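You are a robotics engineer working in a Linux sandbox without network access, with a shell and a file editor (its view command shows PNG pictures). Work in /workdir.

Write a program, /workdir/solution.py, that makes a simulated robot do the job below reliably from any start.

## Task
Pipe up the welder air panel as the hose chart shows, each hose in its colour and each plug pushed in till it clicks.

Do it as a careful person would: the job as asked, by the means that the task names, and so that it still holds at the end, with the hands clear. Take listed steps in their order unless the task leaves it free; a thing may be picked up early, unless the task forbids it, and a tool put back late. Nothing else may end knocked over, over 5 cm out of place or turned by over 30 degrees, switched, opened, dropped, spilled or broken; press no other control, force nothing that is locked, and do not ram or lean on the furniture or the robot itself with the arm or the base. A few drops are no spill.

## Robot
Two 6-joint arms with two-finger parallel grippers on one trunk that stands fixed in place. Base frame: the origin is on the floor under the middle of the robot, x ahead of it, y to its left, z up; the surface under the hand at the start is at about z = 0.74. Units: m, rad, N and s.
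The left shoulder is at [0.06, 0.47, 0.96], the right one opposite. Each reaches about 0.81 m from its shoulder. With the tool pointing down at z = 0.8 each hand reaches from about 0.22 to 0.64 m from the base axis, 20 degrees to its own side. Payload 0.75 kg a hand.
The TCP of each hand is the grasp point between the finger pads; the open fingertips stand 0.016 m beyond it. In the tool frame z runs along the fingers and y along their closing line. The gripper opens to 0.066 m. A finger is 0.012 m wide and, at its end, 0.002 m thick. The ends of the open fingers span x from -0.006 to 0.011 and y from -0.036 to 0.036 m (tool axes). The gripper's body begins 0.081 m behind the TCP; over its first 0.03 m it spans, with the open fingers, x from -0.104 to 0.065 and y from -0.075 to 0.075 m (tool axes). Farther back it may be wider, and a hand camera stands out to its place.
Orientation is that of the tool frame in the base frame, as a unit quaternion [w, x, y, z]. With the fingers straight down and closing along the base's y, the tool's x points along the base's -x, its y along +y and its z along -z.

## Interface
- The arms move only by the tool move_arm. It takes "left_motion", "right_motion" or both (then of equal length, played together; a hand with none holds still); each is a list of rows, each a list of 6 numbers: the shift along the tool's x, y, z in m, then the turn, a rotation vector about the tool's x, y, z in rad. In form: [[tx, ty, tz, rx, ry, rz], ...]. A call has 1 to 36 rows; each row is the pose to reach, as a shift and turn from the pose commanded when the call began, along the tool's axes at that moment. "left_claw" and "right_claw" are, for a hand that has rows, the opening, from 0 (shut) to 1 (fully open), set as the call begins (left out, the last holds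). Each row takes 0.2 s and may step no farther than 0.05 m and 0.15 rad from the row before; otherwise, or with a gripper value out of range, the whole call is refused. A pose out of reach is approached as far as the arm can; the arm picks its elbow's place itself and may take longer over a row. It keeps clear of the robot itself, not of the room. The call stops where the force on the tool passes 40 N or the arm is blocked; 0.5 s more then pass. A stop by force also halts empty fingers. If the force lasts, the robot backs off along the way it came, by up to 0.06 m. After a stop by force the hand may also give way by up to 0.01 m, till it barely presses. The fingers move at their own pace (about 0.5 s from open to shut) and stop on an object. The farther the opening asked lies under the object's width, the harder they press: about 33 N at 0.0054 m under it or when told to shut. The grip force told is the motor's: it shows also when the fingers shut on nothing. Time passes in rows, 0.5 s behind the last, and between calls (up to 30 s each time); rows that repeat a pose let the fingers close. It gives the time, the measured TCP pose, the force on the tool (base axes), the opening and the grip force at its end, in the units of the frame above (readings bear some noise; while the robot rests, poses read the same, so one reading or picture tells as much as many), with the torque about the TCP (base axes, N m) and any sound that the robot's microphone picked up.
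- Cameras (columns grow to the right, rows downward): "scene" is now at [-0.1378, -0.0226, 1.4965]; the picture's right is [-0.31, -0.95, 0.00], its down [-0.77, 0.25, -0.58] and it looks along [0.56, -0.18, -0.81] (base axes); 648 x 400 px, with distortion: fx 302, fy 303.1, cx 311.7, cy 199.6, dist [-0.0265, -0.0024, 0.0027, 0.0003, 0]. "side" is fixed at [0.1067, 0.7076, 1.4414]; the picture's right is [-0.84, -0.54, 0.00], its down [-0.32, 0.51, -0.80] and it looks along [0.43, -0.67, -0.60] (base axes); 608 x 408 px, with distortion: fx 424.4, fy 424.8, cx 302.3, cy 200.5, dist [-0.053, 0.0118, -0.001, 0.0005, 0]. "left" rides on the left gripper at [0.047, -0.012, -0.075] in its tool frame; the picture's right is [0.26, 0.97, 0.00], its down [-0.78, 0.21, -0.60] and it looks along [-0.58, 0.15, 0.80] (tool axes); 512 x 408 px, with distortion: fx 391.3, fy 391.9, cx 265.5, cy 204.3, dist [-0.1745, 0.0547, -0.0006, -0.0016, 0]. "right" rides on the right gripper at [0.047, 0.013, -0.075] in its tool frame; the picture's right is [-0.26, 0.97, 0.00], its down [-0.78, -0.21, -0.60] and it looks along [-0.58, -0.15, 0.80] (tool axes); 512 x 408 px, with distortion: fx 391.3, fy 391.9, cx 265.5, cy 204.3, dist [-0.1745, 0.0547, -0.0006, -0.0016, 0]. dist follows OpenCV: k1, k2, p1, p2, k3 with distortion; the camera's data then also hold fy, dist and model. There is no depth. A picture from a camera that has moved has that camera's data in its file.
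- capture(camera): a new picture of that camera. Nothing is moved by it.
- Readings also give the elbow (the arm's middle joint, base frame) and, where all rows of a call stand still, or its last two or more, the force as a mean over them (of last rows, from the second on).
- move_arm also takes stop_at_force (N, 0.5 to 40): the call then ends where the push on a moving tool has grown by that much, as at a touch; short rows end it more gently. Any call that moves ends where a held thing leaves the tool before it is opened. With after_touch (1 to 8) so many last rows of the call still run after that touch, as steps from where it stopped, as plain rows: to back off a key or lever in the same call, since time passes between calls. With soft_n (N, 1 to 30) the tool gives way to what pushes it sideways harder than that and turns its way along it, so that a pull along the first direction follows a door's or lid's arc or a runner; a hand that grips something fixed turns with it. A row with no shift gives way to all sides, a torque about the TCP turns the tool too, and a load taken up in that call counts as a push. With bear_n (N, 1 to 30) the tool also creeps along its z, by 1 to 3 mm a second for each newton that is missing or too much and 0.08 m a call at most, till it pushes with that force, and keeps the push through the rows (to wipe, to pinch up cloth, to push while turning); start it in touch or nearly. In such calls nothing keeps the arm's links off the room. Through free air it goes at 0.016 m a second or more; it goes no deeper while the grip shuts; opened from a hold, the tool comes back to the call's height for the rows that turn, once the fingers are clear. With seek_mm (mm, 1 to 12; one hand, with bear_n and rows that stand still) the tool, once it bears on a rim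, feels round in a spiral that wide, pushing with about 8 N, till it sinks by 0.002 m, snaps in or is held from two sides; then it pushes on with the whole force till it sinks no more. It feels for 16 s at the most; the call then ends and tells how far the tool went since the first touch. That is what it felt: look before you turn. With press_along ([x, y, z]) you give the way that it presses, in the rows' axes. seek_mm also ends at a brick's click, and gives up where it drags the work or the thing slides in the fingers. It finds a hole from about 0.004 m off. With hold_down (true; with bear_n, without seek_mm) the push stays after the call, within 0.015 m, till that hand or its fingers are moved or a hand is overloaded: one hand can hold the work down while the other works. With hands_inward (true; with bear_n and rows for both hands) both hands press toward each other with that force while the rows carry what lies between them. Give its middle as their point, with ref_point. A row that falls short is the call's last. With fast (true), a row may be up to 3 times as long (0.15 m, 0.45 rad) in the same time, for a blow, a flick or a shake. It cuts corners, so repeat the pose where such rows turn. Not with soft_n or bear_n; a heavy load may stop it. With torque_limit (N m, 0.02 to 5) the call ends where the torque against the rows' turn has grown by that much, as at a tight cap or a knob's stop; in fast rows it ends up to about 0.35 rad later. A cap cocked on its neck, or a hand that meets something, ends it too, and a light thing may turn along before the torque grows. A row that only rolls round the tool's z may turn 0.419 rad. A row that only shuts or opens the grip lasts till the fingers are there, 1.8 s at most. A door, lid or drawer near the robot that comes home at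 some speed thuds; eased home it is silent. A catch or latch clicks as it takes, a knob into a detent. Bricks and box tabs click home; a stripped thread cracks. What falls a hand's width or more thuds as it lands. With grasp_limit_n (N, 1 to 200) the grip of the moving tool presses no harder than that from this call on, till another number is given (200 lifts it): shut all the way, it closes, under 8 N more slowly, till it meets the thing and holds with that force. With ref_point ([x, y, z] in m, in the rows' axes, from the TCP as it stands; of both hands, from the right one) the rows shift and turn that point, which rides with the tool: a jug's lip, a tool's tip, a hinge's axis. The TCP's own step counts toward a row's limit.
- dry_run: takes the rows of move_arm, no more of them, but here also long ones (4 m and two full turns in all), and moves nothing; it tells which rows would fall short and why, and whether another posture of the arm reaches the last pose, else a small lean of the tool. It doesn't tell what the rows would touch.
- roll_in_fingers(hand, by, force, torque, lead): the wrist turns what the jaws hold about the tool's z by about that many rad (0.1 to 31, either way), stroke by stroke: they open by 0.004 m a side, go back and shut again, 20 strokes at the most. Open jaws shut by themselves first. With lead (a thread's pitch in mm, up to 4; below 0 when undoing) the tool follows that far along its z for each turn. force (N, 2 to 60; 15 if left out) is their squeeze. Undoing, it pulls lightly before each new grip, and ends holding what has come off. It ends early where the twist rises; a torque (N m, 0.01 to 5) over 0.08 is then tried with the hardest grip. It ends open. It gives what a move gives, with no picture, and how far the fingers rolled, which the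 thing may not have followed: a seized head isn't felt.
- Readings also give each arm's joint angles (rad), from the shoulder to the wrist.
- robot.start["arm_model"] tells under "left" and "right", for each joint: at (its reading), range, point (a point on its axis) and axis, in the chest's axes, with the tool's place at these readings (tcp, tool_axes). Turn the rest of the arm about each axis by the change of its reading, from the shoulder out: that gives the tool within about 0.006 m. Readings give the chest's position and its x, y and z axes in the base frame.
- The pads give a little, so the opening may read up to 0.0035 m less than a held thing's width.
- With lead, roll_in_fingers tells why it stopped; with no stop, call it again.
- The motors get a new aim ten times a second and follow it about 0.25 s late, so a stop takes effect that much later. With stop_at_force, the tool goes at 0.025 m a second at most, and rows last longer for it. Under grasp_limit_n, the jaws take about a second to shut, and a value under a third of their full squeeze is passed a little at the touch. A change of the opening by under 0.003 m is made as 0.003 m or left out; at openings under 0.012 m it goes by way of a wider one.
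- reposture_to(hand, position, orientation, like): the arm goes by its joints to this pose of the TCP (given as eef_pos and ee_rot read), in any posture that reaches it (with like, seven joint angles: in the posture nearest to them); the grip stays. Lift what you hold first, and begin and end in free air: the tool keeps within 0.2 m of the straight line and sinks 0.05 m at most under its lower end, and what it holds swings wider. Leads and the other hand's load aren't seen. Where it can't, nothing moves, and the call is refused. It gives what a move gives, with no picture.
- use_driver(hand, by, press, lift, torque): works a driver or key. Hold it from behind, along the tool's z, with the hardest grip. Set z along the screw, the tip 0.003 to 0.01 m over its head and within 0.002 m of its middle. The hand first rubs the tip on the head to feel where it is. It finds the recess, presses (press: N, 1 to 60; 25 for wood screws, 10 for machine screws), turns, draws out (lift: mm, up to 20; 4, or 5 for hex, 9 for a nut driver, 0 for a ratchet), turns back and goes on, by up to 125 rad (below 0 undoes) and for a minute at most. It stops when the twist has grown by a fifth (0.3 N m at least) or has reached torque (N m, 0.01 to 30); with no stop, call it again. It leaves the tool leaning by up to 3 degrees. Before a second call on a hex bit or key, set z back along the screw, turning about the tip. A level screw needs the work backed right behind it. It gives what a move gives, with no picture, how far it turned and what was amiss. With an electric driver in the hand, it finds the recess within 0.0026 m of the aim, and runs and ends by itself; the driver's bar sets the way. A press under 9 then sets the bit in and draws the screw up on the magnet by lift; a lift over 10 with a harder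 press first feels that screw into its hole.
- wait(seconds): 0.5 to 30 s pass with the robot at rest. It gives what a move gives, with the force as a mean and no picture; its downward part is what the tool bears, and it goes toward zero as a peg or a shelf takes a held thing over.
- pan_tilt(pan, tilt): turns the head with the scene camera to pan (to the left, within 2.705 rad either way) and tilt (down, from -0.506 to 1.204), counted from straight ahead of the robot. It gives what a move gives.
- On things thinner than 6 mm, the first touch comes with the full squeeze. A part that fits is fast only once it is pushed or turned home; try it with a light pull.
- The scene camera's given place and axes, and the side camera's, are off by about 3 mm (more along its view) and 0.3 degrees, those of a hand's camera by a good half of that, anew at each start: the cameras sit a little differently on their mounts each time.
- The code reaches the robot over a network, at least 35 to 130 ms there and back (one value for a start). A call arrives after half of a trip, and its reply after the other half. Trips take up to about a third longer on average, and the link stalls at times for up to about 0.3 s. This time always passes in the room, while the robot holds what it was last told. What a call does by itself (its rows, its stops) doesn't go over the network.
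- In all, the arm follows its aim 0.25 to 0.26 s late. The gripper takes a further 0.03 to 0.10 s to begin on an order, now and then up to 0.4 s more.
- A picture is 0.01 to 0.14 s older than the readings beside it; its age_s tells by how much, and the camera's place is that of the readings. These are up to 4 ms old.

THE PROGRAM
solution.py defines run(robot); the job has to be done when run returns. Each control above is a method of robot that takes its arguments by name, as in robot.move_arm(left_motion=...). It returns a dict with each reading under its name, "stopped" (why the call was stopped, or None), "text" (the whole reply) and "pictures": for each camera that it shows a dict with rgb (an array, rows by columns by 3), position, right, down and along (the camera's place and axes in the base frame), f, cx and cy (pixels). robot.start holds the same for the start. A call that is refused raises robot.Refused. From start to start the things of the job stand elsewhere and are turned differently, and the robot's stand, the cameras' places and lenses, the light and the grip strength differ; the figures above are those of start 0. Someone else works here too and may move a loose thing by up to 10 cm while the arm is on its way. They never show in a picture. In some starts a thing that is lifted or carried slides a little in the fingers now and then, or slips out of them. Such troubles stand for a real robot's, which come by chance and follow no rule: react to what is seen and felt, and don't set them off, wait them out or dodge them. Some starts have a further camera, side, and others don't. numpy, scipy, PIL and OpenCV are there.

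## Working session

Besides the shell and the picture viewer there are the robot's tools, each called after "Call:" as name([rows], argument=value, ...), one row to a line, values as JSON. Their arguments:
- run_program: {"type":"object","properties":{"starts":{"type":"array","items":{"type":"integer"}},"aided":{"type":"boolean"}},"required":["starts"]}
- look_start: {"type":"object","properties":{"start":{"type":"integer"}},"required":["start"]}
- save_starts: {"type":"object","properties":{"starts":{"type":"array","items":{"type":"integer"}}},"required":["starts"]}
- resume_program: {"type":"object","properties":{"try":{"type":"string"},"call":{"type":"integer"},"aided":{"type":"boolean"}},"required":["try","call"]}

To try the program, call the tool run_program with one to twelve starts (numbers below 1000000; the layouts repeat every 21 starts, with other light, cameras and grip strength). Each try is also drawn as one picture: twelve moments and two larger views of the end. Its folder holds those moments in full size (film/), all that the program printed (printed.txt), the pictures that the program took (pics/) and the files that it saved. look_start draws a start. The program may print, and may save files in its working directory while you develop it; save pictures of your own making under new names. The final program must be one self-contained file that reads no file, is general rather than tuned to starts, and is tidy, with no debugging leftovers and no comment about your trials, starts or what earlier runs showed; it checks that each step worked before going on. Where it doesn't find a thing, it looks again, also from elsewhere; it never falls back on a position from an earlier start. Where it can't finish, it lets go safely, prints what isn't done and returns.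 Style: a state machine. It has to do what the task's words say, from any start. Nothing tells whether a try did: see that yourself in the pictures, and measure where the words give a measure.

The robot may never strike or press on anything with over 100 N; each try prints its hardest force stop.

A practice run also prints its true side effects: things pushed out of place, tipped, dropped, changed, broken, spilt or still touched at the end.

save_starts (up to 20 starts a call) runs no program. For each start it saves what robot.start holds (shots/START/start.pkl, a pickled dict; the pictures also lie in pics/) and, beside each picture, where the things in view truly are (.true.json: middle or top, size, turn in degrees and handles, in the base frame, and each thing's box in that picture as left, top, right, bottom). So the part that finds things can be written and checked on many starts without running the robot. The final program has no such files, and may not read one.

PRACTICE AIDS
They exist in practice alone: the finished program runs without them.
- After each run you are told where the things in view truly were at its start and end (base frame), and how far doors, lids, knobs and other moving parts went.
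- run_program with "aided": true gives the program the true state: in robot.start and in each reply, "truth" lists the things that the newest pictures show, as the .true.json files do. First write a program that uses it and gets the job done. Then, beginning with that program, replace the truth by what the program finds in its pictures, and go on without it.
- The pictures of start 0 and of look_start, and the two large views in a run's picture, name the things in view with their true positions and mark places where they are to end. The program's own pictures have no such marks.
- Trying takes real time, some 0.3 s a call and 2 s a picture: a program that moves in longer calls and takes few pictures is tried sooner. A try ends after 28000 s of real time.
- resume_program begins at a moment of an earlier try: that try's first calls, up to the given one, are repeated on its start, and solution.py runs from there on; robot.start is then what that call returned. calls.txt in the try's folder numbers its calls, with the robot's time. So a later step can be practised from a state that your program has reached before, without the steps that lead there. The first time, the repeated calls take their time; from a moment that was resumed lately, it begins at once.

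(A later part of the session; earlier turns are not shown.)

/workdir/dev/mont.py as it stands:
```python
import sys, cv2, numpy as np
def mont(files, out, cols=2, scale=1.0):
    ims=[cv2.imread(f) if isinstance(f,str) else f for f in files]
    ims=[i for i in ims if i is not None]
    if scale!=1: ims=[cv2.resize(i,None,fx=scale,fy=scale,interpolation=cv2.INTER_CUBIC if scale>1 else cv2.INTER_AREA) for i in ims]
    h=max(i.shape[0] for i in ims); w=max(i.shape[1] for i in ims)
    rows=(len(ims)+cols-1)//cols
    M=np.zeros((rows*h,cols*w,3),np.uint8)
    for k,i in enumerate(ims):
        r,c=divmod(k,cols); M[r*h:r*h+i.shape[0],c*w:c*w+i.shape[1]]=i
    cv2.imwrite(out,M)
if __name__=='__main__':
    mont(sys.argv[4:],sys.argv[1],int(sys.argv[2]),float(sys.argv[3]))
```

```bash
cd /workdir; cat src/d_plan.py
```

```text
# ---------------------------------------------------------------- planning a grasp

# The point of a plug's axis by which it is held, and where that lies in tool axes.
GRIP_STATION, GRIP = -7 * MM, np.array([2 * MM, 0, 12.4 * MM])
# The fingers' opening around a plug, the same in a tight spot, and what it reads when they press on the sleeve.
GRIP_OPENING, TIGHT_OPENING, GRIP_GAP = 27 * MM, 21 * MM, 14.5 * MM
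# The height of a plug's axis as it is carried over the others.
CARRY_Z = TABLE_Z + 85 * MM
RIGID = 2.0


def hold(axis, tilt, roll=0.0):
    """The tool's axes over a thing that points along axis, the fingers leaning forward by tilt."""
    return upright(axis) @ turn([roll, 0, 0]) @ turn([0, -tilt, 0]) @ np.diag([-1.0, 1, -1])


def backed(tool, distance):
    return shifted(tool, -distance * tool[:3, 2])


def grip_pose(plug, tilt, roll=0.0, skew=0.0):
    axes = turn(UP * skew) @ hold(plug.axis, tilt, roll)
    return pose(axes, plug.at(GRIP_STATION) - axes @ GRIP)


def port_pose(panel, port, held, depth, roll):
    """The tool's pose that has the held plug on the port's axis, its tip this deep inside."""
    axes = panel.frame[:3, :3] @ turn([roll, 0, 0]) @ held.axes().T
    return pose(axes, panel.ports[port] + depth * panel.inward - axes @ held.at(TIP))


def park_pose(arm):
    return pose(hold(AHEAD, 0), (0.30, 0.47 * arm.side, 0.97))


def raised(arm, tool, height, branch):
    """The tool's pose at this height, drawn toward the shoulder as far as the arm's reach demands."""
    high = shifted(tool, (height - tool[2, 3]) * UP)
    toward = unit((arm.chain.shoulder - high[:3, 3]) * [1, 1, 0])
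    options = [shifted(high, distance * toward) for distance in np.arange(0, 0.13, 0.01)]
    return next((option for option in options if arm.solve(option, branch) is not None), tool)


def view_pose(arm, point, distance, yaw=0.0):
    """An easy pose from which the hand's camera sees a point from this distance, after what it costs."""
    sight = place(arm.mount, distance * unit(np.array([0, -0.16, 1])))
    options = []
    for tilt, roll in itertools.product((-0.2, 0, 0.2), np.linspace(-0.45, 0.45, 7)):
        axes = hold(heading(yaw), tilt, roll)
        tool = pose(axes, point - axes @ sight)
        options.append((strain(arm, [tool], 1) + (tilt / 0.2) ** 2 + (roll / 0.3) ** 2, tool))
    return min(options, key=lambda option: option[0])


def strain(arm, tools, branch):
    """How awkward the worst of these poses is for the arm."""
    worst = 0.0
    for tool in tools:
        joints = arm.solve(tool, branch)
        if joints is None:
            return np.inf
        excess = [(0.5 - abs(joints[4])) / 0.12, (1.15 - joints[2]) / 0.22, (abs(joints[3]) - 1.7) / 0.4,
                  (abs(joints[5]) - 2.4) / 0.3, (joints[1] - 1.05) / 0.08, (joints[2] - 2.6) / 0.15]
        worst = max(worst, np.sum(np.maximum(excess, 0) ** 2))
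    return worst


def balls(points, radius, weight):
    """Obstacles as rows of (x, y, z, radius, how bad a touch is)."""
    return np.column_stack([points, np.tile([radius, weight], (len(points), 1))])


def panel_balls(panel):
    profile = [(0, -0.03), (0, -0.015), (0, 0), (0, 0.015), (0, 0.03), (0, 0.048), (0.008, 0.065), (0.008, 0.083),
               (0.008, 0.1), (0.03, 0.1), (0.06, 0.1), (0.13, 0.15), (0.13, 0.2), (0.13, 0.25)]
    points = [(x, y, z) for x, z in profile for y in np.arange(-0.385, 0.386, 0.007)]
    return balls(place(panel.frame, points), 0.0, RIGID)


def plug_balls(plug, seated):
    body = balls([plug.at(along * MM) for along in (-15, -8, 0, 8)], PLUG_RADIUS, RIGID if seated else 0.8)
    lengths = np.arange(-24, -120, -6) * MM
    strand = plug.seam + lengths[:, None] * plug.axis
    strand[:, 2] = np.maximum(strand[:, 2] - 5 * (lengths - BOOT_END) ** 2, TABLE_Z + 3 * MM)
    return np.vstack([body, balls(strand, 3.5 * MM, 0.25)])


def crowding(tool, opening, obstacles):
    """How badly the gripper meets the obstacles when it closes on a plug from this opening."""
    x, y, z = ((obstacles[:, :3] - tool[:3, 3]) @ tool[:3, :3]).T
    y, rise = np.abs(y), np.clip((17 * MM - z) / (67 * MM), 0, 1.5)
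    fingers = np.max([-3 * MM - 19 * MM * rise - x, x - 7 * MM - 13 * MM * rise, z - 17 * MM,
                      y - opening / 2 - 1.5 * MM - 28.5 * MM * rise], axis=0)
    body = np.max([-0.104 - x, x - 0.065, y - 0.075, z + 0.081], axis=0)
    clearance = np.minimum(fingers, body) - obstacles[:, 3]
    if np.any((clearance < 0.5 * MM) & (obstacles[:, 4] >= RIGID)):
        return np.inf
    return np.max(obstacles[:, 4] * (np.clip(4 * MM - clearance, 0, 9 * MM) / (2.5 * MM)) ** 2, initial=0)


def plan_insertion(arm, branch, held, panel, port, obstacles):
    """The best roll about the port's axis with which to push the held plug in, after its cost."""
    options = []
    for roll in np.linspace(-0.48, 0.48, 9):
        ready, home = (port_pose(panel, port, held, depth, roll) for depth in (-0.03, SEATED_DEPTH))
        cost = strain(arm, [ready, home, backed(home, 0.04)], branch) + (roll / 0.25) ** 2
        options.append((cost + crowding(home, TIGHT_OPENING, obstacles) if cost < np.inf else cost, roll))
    return min(options)


class Grasp(typing.NamedTuple):
    """A way to take a plug; skew turns the fingers from its heading, and they turn it along as they close.

    With a leash, the fingers take the hose that far behind the sleeve, as if a plug lay there.
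    """

    cost: float
    arm: Arm
    branch: int
    tilt: float
    roll: float
    skew: float
    opening: float
    target: Plug
    leash: float = 0.0

    def pose(self):
        """The tool's pose; on the bench, the fingertips go down to just over it."""
        tool, height = grip_pose(self.target, self.tilt, self.roll, self.skew), self.target.at(GRIP_STATION)[2] - REST_Z
        if height > 6 * MM:
            return tool
        tips = [place(tool, (FINGER + [0, self.opening / 2, 0]) * [1, side, 1])[:, 2].min() for side in (-1, 1)]
        return shifted(tool, (TABLE_Z + 1.2 * MM + np.clip(height, -MM, 0) - min(tips)) * UP)

    def costed(self, obstacles):
        """The same, with the cost of the arm's posture and of what is in the way."""
        tool = self.pose()
        cost = self.cost + crowding(tool, self.opening, obstacles)
        if cost < np.inf:
            cost += strain(self.arm, [tool, backed(tool, 0.04), shifted(tool, 0.07 * UP)], self.branch)
        return self._replace(cost=cost)


def plan_grasps(arms, plug, panel, port, obstacles):
    """The ways to take the plug, each costed together with pushing it into its port."""
    lying = plug.seam[2] < TABLE_Z + 3 * PLUG_RADIUS
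    rolls = np.linspace(-1, 1, 5) * (0.12 if lying else 0.48)
    skews = (0,) if panel.depth(plug, port) > 0 else (0, -0.2, 0.2, -0.4, 0.4, -0.6, 0.6)
    nearby = obstacles[np.linalg.norm(obstacles[:, :2] - plug.seam[:2], axis=1) < 0.2]
    grasps = []
    for arm, branch, tilt in itertools.product(arms, (1, -1), np.arange(0.25, 0.86, 0.1)):
        held = plug.moved(np.linalg.inv(grip_pose(plug, tilt)))
        cost = min(plan_insertion(arm, branch, held, panel, port, obstacles)[0], 16)
        cost += ((tilt - 0.58) / 0.17) ** 2 + (branch < 0)
        for roll, skew, opening in itertools.product(rolls, skews, (GRIP_OPENING, TIGHT_OPENING)):
            extra = (roll / rolls[-1]) ** 2 + (skew / 0.17) ** 2 + 1.5 * (opening < GRIP_OPENING)
            grasps.append(Grasp(cost + extra, arm, branch, tilt, roll, skew, opening + 0.025 * abs(skew), plug).costed(nearby))
    return grasps


def plan_drags(arms, plug, strand, obstacles):
    """The ways to take the hose behind a plug, so as to drag the plug to a better place."""
    nearby = obstacles[np.linalg.norm(obstacles[:, :2] - plug.seam[:2], axis=1) < 0.28]
    grasps = []
    for index, (x, y, yaw) in list(enumerate(strand))[1::2]:
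        target = Plug(plug.colour, (x, y, REST_Z - 0.7 * MM) - GRIP_STATION * heading(yaw), heading(yaw))
        leash = GRIP_STATION - BOOT_END + 5 * MM * (index + 1)
        for arm, tilt, skew in itertools.product(arms, (0.1, 0.35, 0.6), (0, -0.4, 0.4)):
            cost = (leash / 0.05) ** 2 + (tilt / 0.45) ** 2 + (skew / 0.3) ** 2
            grasps.append(Grasp(cost, arm, 1, tilt, 0.0, skew, GRIP_OPENING, target, leash).costed(nearby))
    return grasps


# ---------------------------------------------------------------- planning the order

# A hose's length from seam to seam, and how near to the carried plug and how far from it the other one comes to lie.
LEAST_SPREAD, MOST_SPREAD = 25 * MM, 120 * MM


class End:
    """One end of a hose: the port that it is meant for, and what is known of its plug.

    It is fresh while nothing was moved since it was seen, and tried once it has been pushed into its port.
    """

    def __init__(self, colour, port, panel):
        self.colour, self.port, self.partner, self.view = colour, port, None, None
        self.plug = Plug(colour, np.append(panel.ports[port, :2] - 0.12 * panel.inward[:2], REST_Z), panel.inward)
        self.seated = self.fresh = self.tried = False
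        self.lost, self.setbacks = True, 0

    def __str__(self):
        return f"{self.colour} plug for port {self.port + 1}"

    def see(self, plug, view):
        self.plug, self.view, self.lost, self.fresh = plug, view, False, True

    @property
    def waiting(self):
        return not self.seated and self.setbacks <= PATIENCE


def course(first, second):
    """Points of the bench over which the hose with these two plugs runs."""
    leg = (HOSE_LENGTH - np.linalg.norm(first.seam - second.seam)) / 2
    corners = [first.at(TIP), first.at(-leg), second.at(-leg), second.at(TIP)]
    return np.vstack([np.linspace(start, stop, 40) for start, stop in zip(corners, corners[1:])])[:, :2]


def cover(plug, points):
    """From 0 to 1, how much a hose along these points is in the way of the plug."""
    body = np.linspace(plug.at(BOOT_END), plug.at(TIP), 12)[:, :2]
    return np.clip((0.04 - cdist(body, points).min()) / 0.034, 0, 1) ** 2


def stretch(arms, plug, panel, port):
    """How awkward it is for the better arm to bring the plug to the port."""
    return min([12] + [strain(arm, [grip_pose(each, tilt) for each in (plug, panel.seated(plug.colour, port))], branch)
                       for arm in arms for tilt in (0.35, 0.55, 0.75) for branch in (1, -1)])


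class Route:
    """A way to begin a hose: which end goes into which port, and how far past that port it is drawn first.

    The other plug slides up to the panel in its own lane, unless the hose draws or pushes it out of that.
    """

    def __init__(self, end, port, overshoot, panel, arms):
        self.end, self.port, self.other_port = end, port, end.port + end.partner.port - port
        other = end.partner.plug
        side = np.sign((other.seam - end.plug.seam) @ upright(end.plug.axis)[:, 1])
        apart = side * (other.seam - panel.ports[port]) @ panel.left
        spread = np.clip(apart, LEAST_SPREAD, MOST_SPREAD - overshoot)
        seam = panel.ports[port] + side * spread * panel.left - 0.03 * panel.inward
        self.detour = -side * overshoot * panel.left
        self.landing = Plug(end.colour, np.append(seam[:2], REST_Z), turn(UP * side * 6 * (spread - 0.045)) @ panel.inward)
        self.sweep = np.linspace(other.seam, seam, 20)[:, :2]
        crossed = side * (port - self.other_port) < 0
        self.cost = (stretch(arms, end.plug, panel, port) + stretch(arms, self.landing, panel, self.other_port)
                     + 3 * crossed + overshoot / 0.05 + ((spread - 0.05) / 0.05) ** 2 + (min(apart - spread, 0) / 0.02) ** 2
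                     + 3 * end.setbacks + 2 * end.lost)

    def hindrance(self, points, piped):
        """What it adds to the cost that another hose runs along these points."""
        tangled = cdist(course(self.end.plug, self.end.partner.plug), points).min() < 5 * MM
        swept = cdist(self.sweep, points).min() < 10 * MM
        return 6 * cover(self.end.plug, points) + (10 if piped else 3) * cover(self.landing, points) + tangled + 1.5 * swept


def plan_order(ends, panel, arms):
    """The route that begins the cheapest order in which to pipe up the hoses that are not yet begun."""
    hoses = [(end, end.partner) for end in ends if end.port < end.partner.port]
    courses = [[course(*[panel.seated(end.colour, end.port) if piped or end.seated else end.plug for end in hose])
                for piped in (False, True)] for hose in hoses]
    tables = {}
    for index, hose in enumerate(hoses):
        routes = [Route(end, each.port, overshoot * MM, panel, arms) for end in hose for each in hose
                  for overshoot in (0, 25, 50, 75) if end.waiting and not end.partner.seated]
        if routes:
            tables[index] = routes, np.array([[[route.hindrance(courses[other][piped], piped) * (other != index)
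                                                for piped in (0, 1)] for other in range(len(hoses))] for route in routes])

    @functools.cache
    def best(waiting):
        options = [] if waiting else [(0, None)]
        for index in waiting:
            routes, table = tables[index]
            costs = sum(table[:, other, int(other not in waiting)] for other in range(len(hoses)))
            costs = costs + [route.cost for route in routes]
            options.append((costs.min() + 0.97 * best(waiting - {index})[0], routes[costs.argmin()]))
        return min(options, key=lambda option: option[0])

    return best(frozenset(tables))[1]
```

```bash
cd /workdir; cat src/e_job.py
```

```text
# ---------------------------------------------------------------- the job

class State(enum.Enum):
    READ = enum.auto()
    SURVEY = enum.auto()
    CHOOSE = enum.auto()
    FIND = enum.auto()
    APPROACH = enum.auto()
    GRASP = enum.auto()
    CARRY = enum.auto()
    ALIGN = enum.auto()
    INSERT = enum.auto()
    PUSH = enum.auto()
    RELEASE = enum.auto()
    SET_DOWN = enum.auto()
    RECOVER = enum.auto()
    INSPECT = enum.auto()
    FINISH = enum.auto()
    DONE = enum.auto()


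class Job:
    """The state machine: each state is a method that gives the next state."""

    MOST_TROUBLES = 60
    # Where the tip is aimed, as (left, up) from the hole's middle, after so many misses.
    AIMS = MM * np.array([[0, 0], [0, 0], [0, 1.2], [0, -1.2]])
    # The forces of the pushes on a plug's latch.
    PUSHES = (22, 29, 38, 48)
    # Where a plug is sought, as (ahead, left) of where it was thought to be.
    SEARCH = ((0, 0), (-0.03, 0.05), (-0.03, -0.05), (-0.13, 0), (-0.11, 0.14), (-0.11, -0.14),
              (0.02, 0.16), (0.02, -0.16), (-0.21, 0.08), (-0.21, -0.08))

    def __init__(self, robot):
        self.robot = robot
        self.arms = [Arm(robot, hand) for hand in HANDS]
        self.calibration = self.arm = self.end = self.route = self.plan = self.lead = None
        self.ends, self.roll, self.misses = [], 0.0, 0
        self.chance = np.random.default_rng(0)

    def run(self):
        state, troubles = State.READ, 0
        while state is not State.DONE:
            try:
                state = getattr(self, state.name.lower())()
            except (Trouble, self.robot.Refused) as trouble:
                print(f"{state.name.lower()}, {self.end or 'panel'}: {trouble}")
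                troubles += 1
                if state is State.FINISH:
                    state = State.DONE
                elif state is State.READ or troubles > self.MOST_TROUBLES:
                    state = State.FINISH
                else:
                    state = State.CHOOSE if state is State.RECOVER else State.RECOVER

    # ---- what is known

    @property
    def panel(self):
        return self.calibration.panel

    @property
    def carried(self):
        return self.arm.held.moved(self.arm.tool)

    def seated_plugs(self):
        return [self.panel.seated(end.colour, end.port) for end in self.ends if end.seated]

    def obstacles(self):
        """All that the hand has to keep clear of while it works on the present end."""
        rows = [panel_balls(self.panel)] + [plug_balls(plug, True) for plug in self.seated_plugs()]
        return np.vstack(rows + [plug_balls(end.plug, False) for end in self.ends
                                 if not (end.seated or end.lost or end is self.end)])

    def look(self):
        return self.arm.look(self.seated_plugs())

    def note(self, view, colours=COLOURS):
        """Matches the plugs in a picture to the ends that are not yet seated."""
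        panel = self.panel
        for colour in colours:
            ends = []
            for end in (end for end in self.ends if end.colour == colour and not end.seated):
                plug = find_in_port(view, colour, panel, end.port) if end.tried else None
                if plug is None:
                    ends.append(end)
                else:
                    end.see(plug, view)
                    end.seated = panel.depth(plug, end.port) > SEATED_DEPTH - 1.8 * MM
            plugs = find_plugs(view, colour, panel, [end.plug for end in ends if end.fresh]) if ends else []
            if plugs:
                gains = np.array([[plug.score - 0.45 - np.sum((plug.seam - end.plug.seam) ** 2) / (0.6 if end.lost else 0.06)
                                   for end in ends] for plug in plugs]).clip(0)
                for row, column in zip(*linear_sum_assignment(gains, maximize=True)):
                    if gains[row, column] > 0:
                        ends[column].see(plugs[row], view)

    def tip_error(self):
        """Where the held plug's tip is from its port, as (inward, left, up)."""
        panel = self.panel
        return panel.local(self.carried.at(TIP)) - panel.local(panel.ports[self.end.port])

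    def glide(self, depth):
        """Where the tip should be from its port at this depth.

        It comes in on a slope, from above and from the robot's middle, so that no joint has to turn back.
        """
        slope = 0.22 * max(-depth - 3 * MM, 0)
        return np.append(depth, self.AIMS[self.misses] + [-self.arm.side * slope, slope])

    def glide_pose(self, depth):
        tool = port_pose(self.panel, self.end.port, self.arm.held, 0, self.roll)
        return shifted(tool, self.panel.frame[:3, :3] @ self.glide(depth))

    def drawn_back(self):
        """The tool's pose with the held plug just off the bench and clear of the plugs in the ports."""
        tip = self.carried.at(TIP)
        back = max(self.panel.local(tip)[0] + 0.045, 0)
        return shifted(self.arm.tool, max(REST_Z + 5 * MM - tip[2], 0) * UP - back * self.panel.inward)

    def check_hold(self):
        """Looks at the held plug and its port, and makes sure that the plug still sits well in the fingers."""
        if abs(self.arm.gap - GRIP_GAP) > 2 * MM:
            raise Trouble("the plug has slipped from the fingers")
        self.look()
        held, leniency = self.arm.held, self.end.setbacks / PATIENCE
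        along, _, rise = (held.at(GRIP_STATION) - GRIP) @ held.axes()
        pitch = np.arctan2(held.axis[2], -held.axis[0]) - self.plan.tilt
        if held.score < 0.58 - 0.2 * leniency or rise < -3 * MM * (1 + leniency) or abs(along) > 10 * MM or abs(pitch) > 0.3:
            raise Trouble("the plug sits badly in the fingers")

    # ---- moves

    def reach(self, goal, branch=1, opening=None):
        """Takes the empty hand to a pose high over the hoses."""
        if self.arm.branch != branch or self.arm.astray:
            self.arm.jump(self.arm.solve(goal, branch))
        self.arm.travel([goal], opening=opening)

    def use(self, arm):
        """Makes this the working arm, with the other one out of its way."""
        if self.arm not in (None, arm):
            self.reach(park_pose(self.arm))
        self.arm = arm

    def overlook(self, point, distance, arms, yaw=0.0):
        """Brings the camera of one of these arms over a point; tells whether one gets there."""
        options = [(*view_pose(arm, point, distance, yaw), arm) for arm in arms]
        cost, goal, arm = min(options, key=lambda option: option[0] + 3 * (option[2] is not self.arm))
        if cost < np.inf:
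            self.use(arm)
            self.reach(goal, opening=FULL_OPENING)
        return cost < np.inf

    def creep(self, depth):
        """Takes the held plug's tip a short step along its glide, making up for most of its error."""
        error = self.tip_error()
        shift = self.panel.frame[:3, :3] @ (self.glide(depth) - error + 0.25 * (error - self.glide(error[0])))
        if self.arm.slide(shifted(self.arm.tool, shift), self.arm.lead)["stopped"]:
            raise Trouble("the plug was stopped on its way to the port")

    def press(self, origin, depth, force, pulse=False):
        """Aims the held plug this far along the port's axis from origin, and with this force beyond that."""
        arm, inward = self.arm, self.panel.inward
        reply = arm.slide(shifted(origin, depth * inward), self.lead + arm.give(force * inward, arm.held.at(TIP)), pulse)
        self.end.seated = any(sound in str(reply.get("heard")) for sound in ("snap", "click"))
        if not self.end.seated and self.tip_error()[0] > SEATED_DEPTH + 7 * MM:
            raise Trouble("the plug gives way in the fingers")

    def mouth_pose(self):
        """The tool's pose, as it is turned now, with the held plug's tip in the port's mouth."""
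        return shifted(self.arm.tool, self.panel.frame[:3, :3] @ (self.glide(0) - self.tip_error()))

    def let_go(self):
        """Opens the fingers, and draws the hand out along them and up."""
        arm = self.arm
        arm.held = None
        arm.grip(max(GRIP_OPENING - 3 * MM, arm.gap + 4 * MM))
        if arm.astray:
            arm.jump(arm.joints)
        clear = backed(arm.tool, 0.035)
        high = raised(arm, shifted(clear, -0.015 * self.panel.inward), max(0.87, clear[2, 3]), arm.branch)
        arm.travel([clear, high], step=0.025)

    # ---- states

    def read(self):
        """Finds the panel and reads the chart with the head's camera."""
        for arm in self.arms:
            arm.jump(arm.solve(park_pose(arm), 1))
        for pan, tilt in ((0.0, 0.78), (-0.1, 0.68), (0.1, 0.6), (0.0, 0.86)):
            self.robot.pan_tilt(pan=pan, tilt=tilt)
            view = View(self.robot.capture(camera="scene")["pictures"]["scene"])
            panel = find_panel(view)
            chart = None if panel is None else read_chart(view, Panel(*panel))
            if chart:
                break
        else:
            raise Trouble("the panel or its chart was not found")
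        self.calibration = Calibration(panel)
        for arm in self.arms:
            arm.calibration = self.calibration
        for colour, ports in chart:
            first, second = (End(colour, port, self.panel) for port in ports)
            first.partner, second.partner = second, first
            self.ends += [first, second]
        return State.SURVEY

    def survey(self):
        """Looks over the hoses and the ports with both hands."""
        for arm, sideways in itertools.product(self.arms[::-1], (0.36, 0.2, 0.05)):
            if self.overlook(place(self.panel.frame, (-0.12, arm.side * sideways, -PORT_HEIGHT)), 0.3, [arm]):
                self.note(self.look())
        return State.CHOOSE

    def choose(self):
        """Picks the next end: that of a hose that is begun, else the first of the best order."""
        ends = [end for end in self.ends if end.waiting]
        begun = [end for end in ends if end.partner.seated or self.panel.depth(end.plug, end.port) > 0]
        self.end = self.route = None
        if not ends:
            return State.INSPECT
        if begun:
            self.end = min(begun, key=lambda end: not end.tried)
        else:
            self.route = plan_order(self.ends, self.panel, self.arms)
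            self.end = self.route.end
            self.end.port, self.end.partner.port = self.route.port, self.route.other_port
        return State.APPROACH if self.end.fresh else State.FIND

    def find(self):
        """Looks for the plug where it is thought to be, then farther and farther around, until it is seen well."""
        end, spot = self.end, self.end.plug.seam
        for count, shift in enumerate(self.SEARCH):
            yaw = self.chance.uniform(-0.5, 0.5) if count or end.setbacks else 0.0
            point = spot + np.append(shift, 0)
            point -= max(self.panel.local(point)[0] + 0.02, 0) * self.panel.inward
            end.lost = end.lost or count > 2
            if self.overlook(point, 0.28 if count else 0.24, self.arms, yaw):
                self.note(self.look())
            if end.seated or end.fresh and end.plug.score > 0.68 - 0.08 * count:
                return State.CHOOSE
        raise Trouble("the plug was not found")

    def approach(self):
        """Plans the grasp, brings the hand close and measures the plug from there.

        Where the plug is hard to take, or was missed again and again, its hose is taken instead.
        """
        end, obstacles = self.end, self.obstacles()
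        grasps = plan_grasps(self.arms, end.plug, self.panel, end.port, obstacles)
        if self.panel.depth(end.plug, end.port) < 0:
            grasps += plan_drags(self.arms, end.plug, trace_hose(end.view, end.plug), obstacles)
        reluctance = -4 if end.setbacks % 3 == 2 else 13
        costs = [grasp.cost + (grasp.arm is not self.arm) + reluctance * (grasp.leash > 0) for grasp in grasps]
        plan = grasps[np.argmin(costs + min(end.setbacks, 4) * self.chance.random(len(grasps)))]
        if plan.cost == np.inf:
            raise Trouble("the plug cannot be taken where it lies")
        self.use(plan.arm)
        arm, near = plan.arm, backed(plan.pose(), 0.04)
        high = raised(arm, near, near[2, 3] + 0.05, plan.branch)
        if arm.astray or arm.branch != plan.branch or np.linalg.norm((arm.tool - near)[:2, 3]) > 0.15:
            self.reach(raised(arm, high, high[2, 3] + 0.04, plan.branch), plan.branch)
        arm.travel([high, near] if arm.tool[2, 3] > high[2, 3] else [near], opening=plan.opening + 12 * MM)
        before = end.plug
        self.note(self.look(), [end.colour])
        if end.seated:
            return State.RELEASE
        if np.linalg.norm(end.plug.seam - before.seam) > 8 * MM or end.plug.axis @ before.axis < 0.97:
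            raise Trouble("the plug is not where it was")
        self.plan = plan if plan.leash else plan._replace(target=end.plug)
        return State.GRASP

    def grasp(self):
        """Goes down along the fingers and closes them on the plug's sleeve, or on its hose."""
        arm, plan, goal = self.arm, self.plan, self.plan.pose()
        for end in self.ends:
            end.fresh = False
        arm.move([backed(goal, 0.02), backed(goal, 0.004), goal], step=0.016, opening=plan.opening, rest=1)
        if np.linalg.norm((arm.tool - goal)[:3, 3]) > 6 * MM and arm.force[2] > 10 or arm.astray:
            raise Trouble("something is in the way of the fingers")
        arm.settle(goal, GRIP, 1.8 * MM)
        arm.grip(0)
        if not (2 * MM < arm.gap < 16 * MM if plan.leash else abs(arm.gap - GRIP_GAP) < 0.8 * MM):
            raise Trouble(f"the fingers closed to {arm.gap / MM:.1f} mm")
        held = plan.target.moved(np.linalg.inv(arm.tool))
        axis = unit(held.axis * [1, 0, 1])
        arm.held = Plug(held.colour, held.at(GRIP_STATION) * [1, 0, 1] + (plan.leash - GRIP_STATION) * axis, axis)
        self.roll, self.misses = plan.roll, 0
        if plan.leash:
            return State.SET_DOWN
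        depth = self.panel.depth(plan.target, self.end.port)
        if depth > 6 * MM and self.end.setbacks % 2:
            arm.move([shifted(arm.tool, 1.5 * MM * self.panel.inward)])
            return State.INSERT
        return State.ALIGN if depth > 0 else State.CARRY

    def carry(self):
        """Draws the plug clear, lifts it over the hoses and brings it in front of its port."""
        arm, end, panel = self.arm, self.end, self.panel
        cost, self.roll = plan_insertion(arm, arm.branch, arm.held, panel, end.port, self.obstacles())
        if cost > 12 + 3 * end.setbacks:
            return State.SET_DOWN
        clear, ready = self.drawn_back(), self.glide_pose(-0.028)
        over = shifted(ready, (CARRY_Z - panel.middle[2]) * UP - 0.012 * panel.inward)
        goals = [clear, shifted(clear, (CARRY_Z - place(clear, arm.held.seam)[2]) * UP)]
        if self.route:
            end.partner.plug = self.route.landing
            goals.append(shifted(over, self.route.detour - 0.02 * panel.inward))
        arm.travel(goals + [over, ready], step=0.03)
        self.check_hold()
        return State.ALIGN

    def align(self):
        """Runs the plug's tip up to the hole, steered by a picture that shows both."""
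        self.arm.travel([self.glide_pose(-0.032), self.glide_pose(-0.018)], step=0.012)
        for depth in (-13, -9):
            self.creep(depth * MM)
        self.check_hold()
        for depth in (-6, -3.5, -1):
            self.creep(depth * MM)
        return State.INSERT

    def insert(self):
        """Feels the tip into the hole, in short steps and with little force."""
        self.end.tried, self.lead = True, self.arm.lead
        origin, depth, force = self.mouth_pose(), self.tip_error()[0], 0
        while depth < 6.5 * MM and force <= (6 if depth < 3 * MM else 12):
            self.press(origin, depth + 3 * MM, force)
            before, depth = depth, self.tip_error()[0]
            force += 3 * (depth - before < 2 * MM)
        if depth > 4.5 * MM:
            return State.RELEASE if self.end.seated else State.PUSH
        if self.misses + 1 == len(self.AIMS):
            raise Trouble("the plug did not find its hole")
        self.misses += 1
        self.arm.move([self.arm.tool])
        return State.ALIGN

    def push(self):
        """Pushes the plug home, harder each time, until it clicks; without a click it is looked at afresh."""
        origin = self.mouth_pose()
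        for force in self.PUSHES:
            self.press(origin, SEATED_DEPTH - 2 * MM, force, pulse=True)
            if self.end.seated:
                return State.RELEASE
        self.end.plug = self.panel.seated(self.end.colour, self.end.port)
        self.end.setbacks += 1
        return State.RELEASE

    def release(self):
        """Stops pushing and lets go."""
        self.arm.move([self.arm.tool])
        self.let_go()
        return State.CHOOSE

    def set_down(self):
        """Lays the held plug on a free part of the bench before its port, pointing at the panel."""
        arm, end, panel = self.arm, self.end, self.panel
        end.setbacks += 1
        obstacles, options = self.obstacles(), []
        lift = (30 * MM if self.plan.leash else CARRY_Z - REST_Z) * UP
        for back, sideways in itertools.product((0.06, 0.08, 0.1, 0.13), np.arange(-0.25, 0.251, 0.01)):
            seam = panel.ports[end.port] - back * panel.inward + sideways * panel.left
            plug = Plug(end.colour, np.append(seam[:2], REST_Z), panel.inward)
            axes = upright(plug.axis) @ arm.held.axes().T
            tool = pose(axes, plug.seam + 2 * MM * UP - axes @ arm.held.seam)
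            cost = strain(arm, [tool, shifted(tool, lift)], arm.branch) + crowding(tool, 0.035, obstacles)
            cost += (sideways / 0.05) ** 2 + ((back - 0.085) / 0.03) ** 2 + min(end.setbacks, 3) * self.chance.random()
            options.append((cost + np.sum((plug.seam - self.carried.seam) ** 2) / (0.004 if self.plan.leash else 0.04), plug, tool))
        _, end.plug, tool = min(options, key=lambda option: option[0])
        clear = self.drawn_back()
        arm.move([clear, shifted(clear, ((tool - clear)[2, 3] * UP + lift).clip(0)), shifted(tool, lift), tool], step=0.025)
        self.let_go()
        return State.CHOOSE

    def recover(self):
        """After a setback: lays down what is still held, unless it sticks in its port, and clears the hand."""
        arm, end = self.arm, self.end
        if arm.held is not None:
            end.plug = self.carried
            if arm.gap > 2 * MM and not 4.5 * MM < self.panel.depth(end.plug, end.port) < SEATED_DEPTH + 5 * MM:
                with contextlib.suppress(Trouble, self.robot.Refused):
                    return self.set_down()
        if end is not None:
            end.setbacks += 1
            end.fresh = False
        self.let_go()
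        return State.CHOOSE

    def inspect(self):
        """Looks along the ports; where one is empty or its plug is not home, that end is taken up again."""
        for ports in np.split(np.arange(len(self.panel.ports)), 4)[::self.arm.side]:
            if not self.overlook(self.panel.ports[ports].mean(0) - 0.02 * self.panel.inward, 0.24, self.arms):
                continue
            view = self.arm.look()
            for end in (end for end in self.ends if end.seated and end.port in ports):
                plug = find_in_port(view, end.colour, self.panel, end.port)
                if end.port in view.rings or plug and self.panel.depth(plug, end.port) < SEATED_DEPTH - 2.6 * MM:
                    end.plug = self.panel.seated(end.colour, end.port)
                    end.seated, end.fresh, end.setbacks = False, False, end.setbacks + 1
        return State.CHOOSE if any(end.waiting for end in self.ends) else State.FINISH

    def finish(self):
        """Tells what is left undone, and parks the hand."""
        for end in self.ends:
            if not end.seated:
                print(f"Not done: the {end} is not plugged in.")
        if not self.ends:
            print("Not done: no hose is plugged in.")
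        if self.arm is not None:
            if self.arm.tool[2, 3] < 0.86 or self.arm.held is not None:
                self.let_go()
            self.reach(park_pose(self.arm), opening=FULL_OPENING)
        return State.DONE


def run(robot):
    Job(robot).run()
```

```bash
cd /workdir; cat dev/tail.py; echo ------; cat dev/x4.py; echo ------; cat dev/lib.py; echo -----; cat dev/tr.py; ls dev runs
```

```text
# ---- development recorder ----
import pickle as _pk, time as _tm, traceback as _tb
_inner_run = run
_LIMIT = LIMIT_PLACEHOLDER
_REC = None
def _n(v, k=1000, d=1): return '[' + ' '.join('%.*f' % (d, k * x) for x in np.ravel(v)) + ']'
def _show(p): return '%s %s yaw %.0f pitch %.0f s %.2f' % (p.colour, _n(p.seam), np.degrees(np.arctan2(p.axis[1], p.axis[0])), np.degrees(np.arcsin(p.axis[2])), p.score)
class _Rec:
    def __init__(s, robot):
        s._r = robot; s.start = robot.start; s.Refused = robot.Refused; s.log = []; s.clock = 0; s.views = {}; s.truth = []; s.job = None; s.f = None
        s._add('start', {}, robot.start)
    def _add(s, name, kw, r):
        d = {k: v for k, v in r.items() if k != 'pictures'}
        d['pictures'] = {c: {k: (v if k != 'rgb' else cv2.imencode('.png', v)[1].tobytes()) for k, v in p.items()} for c, p in r.get('pictures', {}).items()}
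        s.log.append((name, kw, d)); s.clock = r.get('clock', s.clock)
        if name == 'capture': s.truth = [t for t in r.get('truth', []) if 'plug' in t['name']]
    def __getattr__(s, name):
        f = getattr(s._r, name)
        def g(**kw):
            r = f(**kw); s._add(name, kw, r)
            ex = [l for l in r['text'].split(chr(10)) if not l.startswith(('clock', 'left_', 'right_', 'chest', 'head', 'taken', 'stops so far')) and 'allow a turn' not in l]
            if ex or name != 'move_arm' and kw.get('camera') not in HANDS: print('    #%d' % (len(s.log) - 1), name, kw.get('camera', ''), ' | '.join(ex))
            return r
        return g
def _true(p):
    T = [t for t in _REC.truth if np.linalg.norm(np.array(t['centre']) - p.seam) < 0.02]
    if not T: return ''
    t = min(T, key=lambda t: np.linalg.norm(np.array(t['centre']) - p.seam)); a = heading(np.radians(t['yaw'] + 90), np.radians(90 - t['tilt']))
    return ' TRUE d%s yaw %.0f pitch %.0f' % (_n(p.seam - np.array(t['centre']) + 0.001 * a), (t['yaw'] + 270) % 360 - 180, 90 - t['tilt'])
def _wrap(cls, name, after=None, before=None):
    f = getattr(cls, name)
    def g(self, *a, **k):
        if before:
            r = before(self, *a, **k)
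            if r is not None: return r
        r = f(self, *a, **k)
        if after: after(self, r, *a, **k)
        return r
    setattr(cls, name, g)
def _state(name):
    def b(j):
        _REC.job = j
        if name == 'choose' and (_LIMIT < 16 and sum(e.seated for e in j.ends) >= _LIMIT or _REC.clock > 65 * _LIMIT + 60): return State.FINISH
        p = j.plan
        print('%s %s t=%.0f #%d' % (name.upper(), '%s%d' % (j.end.colour, j.end.port) if name != 'choose' and j.end else '', _REC.clock, len(_REC.log) - 1), ('%s b%d tilt %.2f roll %.2f skew %.1f open %.0f cost %.1f at %s%s' % (p.arm.hand[0], p.branch, p.tilt, p.roll, p.skew, p.opening * 1000, p.cost, _loc(j.end.plug), (' leash %.0f' % (p.leash * 1000) if p.leash else '') + ('' if j.route is None else ' land %s over %.0f' % (_loc(j.route.landing), 1000 * np.linalg.norm(j.route.detour))))) if name == 'grasp' else 'roll %.2f' % j.roll if name == 'align' else '')
    _wrap(Job, name, before=b)
def _loc(p): return '%s/%.0f/%.0f s%.2f' % (_n(_REC.job.panel.local(p.seam) + [0, 0, PORT_HEIGHT], d=0), np.degrees(np.arctan2(p.axis[1], p.axis[0])), np.degrees(np.arcsin(p.axis[2])), p.score)
for _s in State:
    if _s is not State.DONE: _state(_s.name.lower())
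def _moved(a, r, goals, **k):
    g = goals[-1]
    print('    move', a.hand[0], _n(g[:3, 3], d=0), 'err', _n((a.tool - g)[:3, 3]), 'F', _n(a.force, 1, 0), 'gap %.1f' % (a.gap * 1000), 'q', _n(a.joints, 1, 2))
_wrap(Arm, 'move', _moved)
def _gave(a, r, force, point): _REC.f = np.linalg.norm(force)
_wrap(Arm, 'give', _gave)
def _slid(a, r, goal, lead, pulse=False):
    print('    push tip', _n(_REC.job.tip_error()), 'F', _n(a.force, 1), 'gap %.1f' % (a.gap * 1000), 'f %s' % ('%.0f' % _REC.f if _REC.f is not None else '-')); _REC.f = None
_wrap(Arm, 'slide', _slid)
def _looked(a, v, hidden=()):
    j = _REC.job; i = len(_REC.log) - 1
    _REC.views[i] = dict(frame=v.frame, tool=v.tool, gap=a.gap, hand=a.hand, panel=a.calibration.state[:4].copy(), state=a.calibration.state.copy(), held=a.held and (a.held.colour, a.held.seam, a.held.axis, a.held.score), seated=[(e.colour, e.port) for e in j.ends if e.seated], end=j.end and (j.end.colour, j.end.port))
    print('  #%d look rings %s' % (i, [int(r) for r in v.rings]), '' if a.held is None else 'held %s pitch %.1f yaw %.1f s %.2f tip %s%s' % (_n(a.held.at(GRIP_STATION) - GRIP), np.degrees(np.arctan2(a.held.axis[2], -a.held.axis[0]) - j.plan.tilt), np.degrees(a.held.axis[1]), a.held.score, _n(j.tip_error()), _true(a.held.moved(v.tool))))
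_wrap(Arm, 'look', _looked)
def _noted(j, r, view, colours=None):
    for e in j.ends:
        if e.view is view: print('      %s%d' % ('*' if e is j.end else ' ', e.port), e.colour, _loc(e.plug), 'SEATED' if e.seated else '', _true(e.plug))
_wrap(Job, 'note', _noted)
_wrap(Arm, 'grip', lambda a, r, o: print('    grip gap %.1f' % (a.gap * 1000), 'force', _REC.log[-1][2].get(a.hand + '_gripper_force')))
_fip = find_in_port
def find_in_port(view, colour, panel, port):
    p = _fip(view, colour, panel, port)
    print('      NOTE port %d %s' % (port, colour), 'none' if p is None else 'depth %.1f s%.2f' % (1000 * (panel.depth(p, port) - SEATED_DEPTH), p.score))
    return p
EXTRA_PLACEHOLDER
def run(robot):
    import sys
    global _REC
    _REC = rec = _Rec(robot); t = _tm.time(); out = sys.stdout; sys.stdout = open('trace.txt', 'w'); np.set_printoptions(suppress=True, linewidth=200); err = ''
    try:
        _inner_run(rec)
        rec.capture(camera='scene')
    except Exception:
        print(_tb.format_exc()); err = _tb.format_exc()[-300:]
    finally:
        _pk.dump(rec.log, open('log.pkl', 'wb')); _pk.dump(rec.views, open('views.pkl', 'wb')); sys.stdout.close(); sys.stdout = out
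        print('NOT' if not all(e.seated for e in rec.job.ends) else 'ALL', 'seated', sum(e.seated for e in rec.job.ends), 'setbacks', sum(e.setbacks for e in rec.job.ends), 'clock %.0f real %.0f' % (rec.clock, _tm.time() - t), err)
------
def _dry(arm, goal):
    st = np.linalg.inv(arm.aim) @ goal
    r = arm.robot._r.dry_run(**{arm.hand + '_motion': [np.append(st[:3, 3], turn_vector(st[:3, :3])).tolist()]})
    return r['text'].replace('\n', ' ')[:230]
def _snap(j, what):
    print('NOTE snap', what, len(_REC.log)); j.robot.capture(camera='scene'); j.robot.capture(camera='side')
def _down(arm, goal, opening):
    arm.travel([shifted(goal, 0.03 * UP), shifted(goal, 0.007 * UP)], step=0.02, opening=opening, rest=1)
    arm.settle(shifted(goal, 0.005 * UP), GRIP, 2 * MM); f0 = arm.force[2]
    for h in (3.5, 2, 0.5, -1, -2.5, -4):
        arm.move([shifted(goal, h * MM * UP)])
        if arm.force[2] > 9: break
def _relay(j, colour, side, hand, back, lane):
    arm = j.arms[HANDS.index(hand)]; j.use(arm); panel = j.panel
    ends = [e for e in j.ends if e.colour == colour and (colour in ('green', 'black') or side * (7.5 - e.port) > 0)]
    j.end = ends[0]; mid = np.mean([e.plug.at(-0.075) for e in ends], 0)
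    j.overlook(mid, 0.33, [arm]); view = j.look(); j.note(view)
    T = [trace_hose(view, e.plug, 0.23) for e in ends]
    D = cdist(T[0][:, :2], T[1][:, :2]); print('NOTE length', [(6 * (k + 1 + D[k].argmin() + 1), round(1000 * D[k].min())) for k in (26, 28, 30)], T[0][28], T[1][28])
    x, y, z, yaw, _ = T[0][28 - back]; opts = []
    for yw, tilt in itertools.product((yaw, yaw + np.pi), (-0.3, 0, 0.3)):
        t = Plug(colour, (x, y, REST_Z - 0.7 * MM) - GRIP_STATION * heading(yw), heading(yw))
        g = Grasp(3 * abs(tilt), arm, 1, tilt, 0., 0., 0.03, t, 0.1).costed(panel_balls(panel)); opts.append(g)
    g = min(opts, key=lambda g: g.cost); goal = g.pose(); print('NOTE grasp', x, y, yaw, g.cost, g.tilt, _dry(arm, goal))
    j.reach(shifted(goal, 0.12 * UP)); _down(arm, goal, 0.03); arm.grip(0)
    t0 = arm.tool; fwd = unit((np.mean([e.plug.seam for e in ends], 0) - t0[:3, 3]) * [1, 1, 0])
    up = shifted(t0, 0.25 * UP + 0.07 * fwd)
    arm.move([shifted(t0, 0.06 * UP), shifted(t0, 0.15 * UP + 0.03 * fwd), up], step=0.025); _snap(j, 'lifted')
    R = turn(-UP * np.arctan2(fwd[1], fwd[0])) @ t0[:3, :3]; yy = panel.middle[1] + lane
    arm.move([pose(R, (0.36, yy, t0[2, 3] + 0.25))], step=0.025, rest=2); _snap(j, 'over')
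    arm.move([pose(R, (x_, yy, t0[2, 3] + h)) for x_, h in ((0.37, 0.17), (0.35, 0.12), (0.31, 0.06), (0.28, 0.006))], step=0.02); _snap(j, 'down')
    arm.grip(0.02); arm.move([shifted(arm.tool, 0.12 * UP)], step=0.025)
    j.reach(pose(hold(AHEAD, 0), (0.38, yy, 0.95))); j.overlook(np.array([0.42, yy, 0.74]), 0.33, [arm]); j.look()
def _exp(j):
    arm = j.arms[0]; j.use(arm)
    if _REC.start['left_eef_pos'][0] * 1e4 % 2 < 5:
        j.reach(pose(hold(AHEAD, 0), (0.33, 0.2, 0.9)))
        for y, yaw in ((0.0, -1.57), (0.0, 1.57), (0.2, -1.57), (0.2, 1.57), (0.2, 0), (0.4, -1.57), (0.4, 1.57), (0.55, -1.57), (0.55, 1.57)):
            for x in (0.24, 0.2, 0.17):
                g = pose(hold(heading(yaw), 0), (x, y, 0.757)); q = arm.solve(g, 1)
                print('DRY', x, y, yaw, None if q is None else np.round(q, 2), _dry(arm, g))
    for a in (('red', -1, 'right', 0, -0.52), ('green', 0, 'left', 0, -0.12 if j.panel.middle[1] > 0.02 else 0.05), ('blue', 1, 'left', 9, 0.52), ('yellow', 1, 'left', 15, 0.27)):
        try: _relay(j, *a)
        except Exception: print(_tb.format_exc()); j.let_go()
    return State.FINISH
Job.choose = _exp
------
import sys,glob,pickle,time,json
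sys.path.insert(0,'/workdir/dev')
import importlib.util
open('/workdir/dev/_core.py','w').write(''.join(open(f).read() for f in sorted(glob.glob('/workdir/src/[a-z]_*.py'))))
from _core import *
from mont import mont
np.set_printoptions(precision=4,suppress=True,linewidth=170)
def loadlog(d): return pickle.load(open(('/workdir/runs/'+d if '/' not in d else d)+'/log.pkl','rb'))
def pic(entry,c=None):
    ps=entry[2]['pictures']; c=c or list(ps)[0]; p=dict(ps[c])
    p['rgb']=cv2.imdecode(np.frombuffer(p['rgb'],np.uint8),1); return p
class Fake:
    def __init__(s,start): s.start=start
def bgr(view): return np.ascontiguousarray((view.rgb[...,::-1]*255).astype(np.uint8))
def draw(im,view,plug,k=1,text=None):
    pts,_,c=outline(plug,view.eye); pts=place(pose(upright(plug.axis),plug.seam),pts)
    for u,cc in zip(view.project(pts),c): cv2.circle(im,tuple(np.round(((u+.5)*k-.5)*8).astype(int)),8,(255,0,255) if cc else (255,255,0),-1,cv2.LINE_AA,3)
    cv2.putText(im,text or '%.2f'%plug.score,tuple((view.project(plug.seam)*k+[15,0]).astype(int)),0,0.5,(0,0,255),1)
def tplugs(truth):
    out=[]
    for t in truth:
        if 'plug' in t['name']:
            a=heading(np.radians(t['yaw']+90),np.radians(90-t['tilt'])); out.append(Plug(t['name'].split()[0],np.array(t['centre'])-0.001*a,a))
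    return out
def views(run):
    V=pickle.load(open('/workdir/runs/%s/views.pkl'%run,'rb'))
    class D(dict):
        def __getitem__(s,i):
            import copy; v=copy.copy(dict.__getitem__(s,i)); v.rgb=v.rgb.astype(np.float32)/255; v.smooth=cv2.GaussianBlur(v.rgb,(0,0),0.6); v.open=v.open.astype(np.float32); v.maps={}; return v
    return D(V)
def crop(view,centre,half=(70,95),k=3):
    c=np.round(centre).astype(int); im=(np.clip(view.rgb[...,::-1]*1.3,0,1)**0.75*255).astype(np.uint8)
    im=cv2.copyMakeBorder(im,200,200,200,200,0)[c[1]+200-half[1]:c[1]+200+half[1],c[0]+200-half[0]:c[0]+200+half[0]]
    im=cv2.resize(im,None,fx=k,fy=k,interpolation=cv2.INTER_CUBIC); o=c-np.array(half)
    def dot(us,col,r=8):
        for u in np.reshape(us,(-1,2)): cv2.circle(im,tuple(np.round(((u-o+.5)*k-.5)*8).astype(int).tolist()),r,col,-1,cv2.LINE_AA,3)
    return im,dot

def overlay(v,p,half=(60,85),k=3,text=''):
    im,dot=crop(v,v.project(p.at(-0.004)),half,k); pts,_,cc=outline(p,v.eye); u=v.project(place(pose(upright(p.axis),p.seam),pts)); vis=v.visible(u)
    dot(u[vis&cc],(255,0,255),10); dot(u[vis&~cc],(255,255,0),10); dot(u[~vis],(0,0,255),6); cv2.putText(im,text,(3,16),0,0.55,(0,255,255),2); return im

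def views(run):
    return pickle.load(open('/workdir/runs/%s/views.pkl'%run,'rb'))
_LOGS={}
def getview(run,i,hide=True):
    if run not in _LOGS: _LOGS[run]=(loadlog(run),views(run))
    L,V=_LOGS[run]; d=V[i]; v=View(pic(L[i])); v.frame,v.tool,v.rings=d['frame'],d['tool'],[]; panel=Panel(*d['panel'])
    for side in (-1,1): v.hide(place(v.tool,(FINGER+[0,d['gap']/2,0])*[1,side,1]),4)
    if hide:
        for c,p in d['seated']:
            for corners in panel.seated(c,p).hulls(): v.hide(corners,1)
    return v,panel,d
def noted(run,colour=None):
    import re
    out=[]; i=None
    for l in open('/workdir/runs/%s/trace.txt'%run):
        m=re.match(r'\s+#(\d+) look',l)
        if m: i=int(m.group(1))
        m=re.match(r'\s+(\*?)(\d+) (\w+) \[(\S+) (\S+) (\S+)\]/(\S+)/(\S+) s(\S+)',l)
        if m and colour in (None,m.group(3)): out.append((i,m.group(3),np.array([float(m.group(k)) for k in (4,5,6)]),float(m.group(7)),float(m.group(8)),float(m.group(9))))
    return out
def asplug(panel,c,loc,yaw,pitch): return Plug(c,place(panel.frame,loc*MM-[0,0,PORT_HEIGHT]),heading(np.radians(yaw),np.radians(pitch)))
-----
import sys,re
# compact trace: tr.py RUN [from_t to_t] ; env V=1 for push details
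import os
V=int(os.environ.get('V',0))
run=sys.argv[1]; lo,hi=(float(sys.argv[2]),float(sys.argv[3])) if len(sys.argv)>3 else (0,1e9)
t=0; out=['']; push=[]; last=''; heard=''
def flush():
    global push,heard
    if not push: return
    if V: out.append('   '+' '.join('%s(%s,%s)f%s/%d'%p for p in push)+heard)
    else:
        g=[p for p in push if p[3]=='-']; q=[p for p in push if p[3]!='-']
        if q: out[-1]+=' {%s,%s>%s f%s/%d%s}'%(*(g[-1][1:3] if g else '??'),q[-1][0],q[-1][3],max(p[4] for p in q),heard)
    push=[]; heard=''
for l in open('/workdir/runs/%s/trace.txt'%run):
    l=l.rstrip(); m=re.search(r' t=(\d+) #',l)
    if m: t=int(m.group(1))
    if not lo<=t<=hi: continue
    s=l.strip()
    if s.startswith('push tip'):
        m=re.match(r'push tip \[(\S+) (\S+) (\S+)\] F \[(\S+) .* f (\S+)',s); push.append((m.group(1),m.group(2),m.group(3),m.group(5),-float(m.group(4)))); continue
    if 'move_arm' in s and push: heard+=(' '+s.split('heard:')[1].split('|')[0].strip()[:12] if 'heard' in s else '')+(' STOP' if 'stopped' in s else ''); continue
    if s.startswith(('RELEASE','ALIGN','RECOVER','PULL','SET_DOWN')) or re.match(r'[a-z_]+, ',s): flush()
    if s.startswith('GRASP'): out.append(s[6:200].replace('tilt ','').replace('roll ','r').replace('skew ','k').replace('open ','o').replace('cost ','c'))
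    elif s.startswith('NOTE'): out[-1]+=' ['+s[10:].replace('depth ','')+']'
    elif s.startswith(('SET_DOWN','Traceback','File','INSPECT','Not done: no')) or 'Error' in s: out.append(' '+s[:140])
    elif re.match(r'[a-z_]+, ',s): out.append(' !t=%d #%s '%(t,last)+s[:120].replace('plug for port ','#'))
    elif s.startswith('grip gap') and 'force 0.' not in s: out[-1]+=' g'+s.split()[2]
    elif s.startswith('#') and 'look' in s:
        last=s.split()[0][1:]
        if 'held' in s and V: out.append('   '+s.replace('look rings ','')[:150])
    elif s.startswith('*') and V: out.append('   '+s[:130])
    elif 'move_arm' in s: out[-1]+=' <'+s.replace('move_arm','')[:150]+'>'
res=[]
for l in out:
    l=re.sub(r' land (\[.*?\])/(\S+?)/\S+ s0.00 over (\d+)',r' >\1o\3',l); l=re.sub(r'<#(\d+)\s+stopped in row (\d+).*?(\d+ N|>|$)>?',r'<#\1 stop r\2>',l)
    l=re.sub(r'( \[\d+ \w+ none\])+',' [none]',l); l=re.sub(r': stopped in row.*','',l); l=re.sub(r', \w+ #\d+:',':',l); l=l.replace(' r0.00','').replace(' k0.0','').replace(' o27','').replace(' b1','').replace(' snap','!')
    l=re.sub(r' ?\(the readings[^>]*>?','',l); l=l[:24] if 'INSPECT' in l else l
    key=re.sub(r'[\d.]+','',l)
    if res and key==res[-1][0] and not re.match(r'\w',l): res[-1][2]+=1
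    else: res.append([key,l[:200],1])
print('\n'.join(l+(' x%d'%n if n>1 else '') for _,l,n in res))
dev:
_alt.py
_core.py
b1.py
b2.py
b3.py
b4.py
b5.py
b6.py
b7.py
ba0.pkl
ba1.pkl
ba5.pkl
c0.py
c1.py
c2.py
cr.py
e1.py
e2.py
g1.py
g2.py
g3.py
g4.py
g5.py
g6.py
g7.py
g8.py
g9.py
geo.py
h1.py
h2.py
h3.py
h4.py
k1.py
k2.py
k3.py
k4.py
k5.py
k6.py
k7.py
k8.py
k9.py
lay.py
lib.py
m1.png
m2.png
mont.py
o1.py
p1.py
p2.py
p3.py
replay.py
show.py
stub.py
t1.py
t2.py
tail.py
tr.py
x1.py
x2.py
x3.py
x4.py
z1.py
z2.py
z3.py
z4.py
z5.py
z6.py
z7.py
z8.py
z9.py

runs:
002_start0
003_start0
003_start1
003_start5
004_start1
004_start13
005_start0
005_start1
005_start13
005_start5
006_start0
006_start1
006_start13
006_start5
007_start1
008_start0
008_start1
008_start13
008_start2
008_start5
008_start7
009_start22
009_start26
009_start34
010_start21
010_start23
010_start24
010_start25
010_start27
010_start28
010_start29
010_start30
011_start22
011_start28
```

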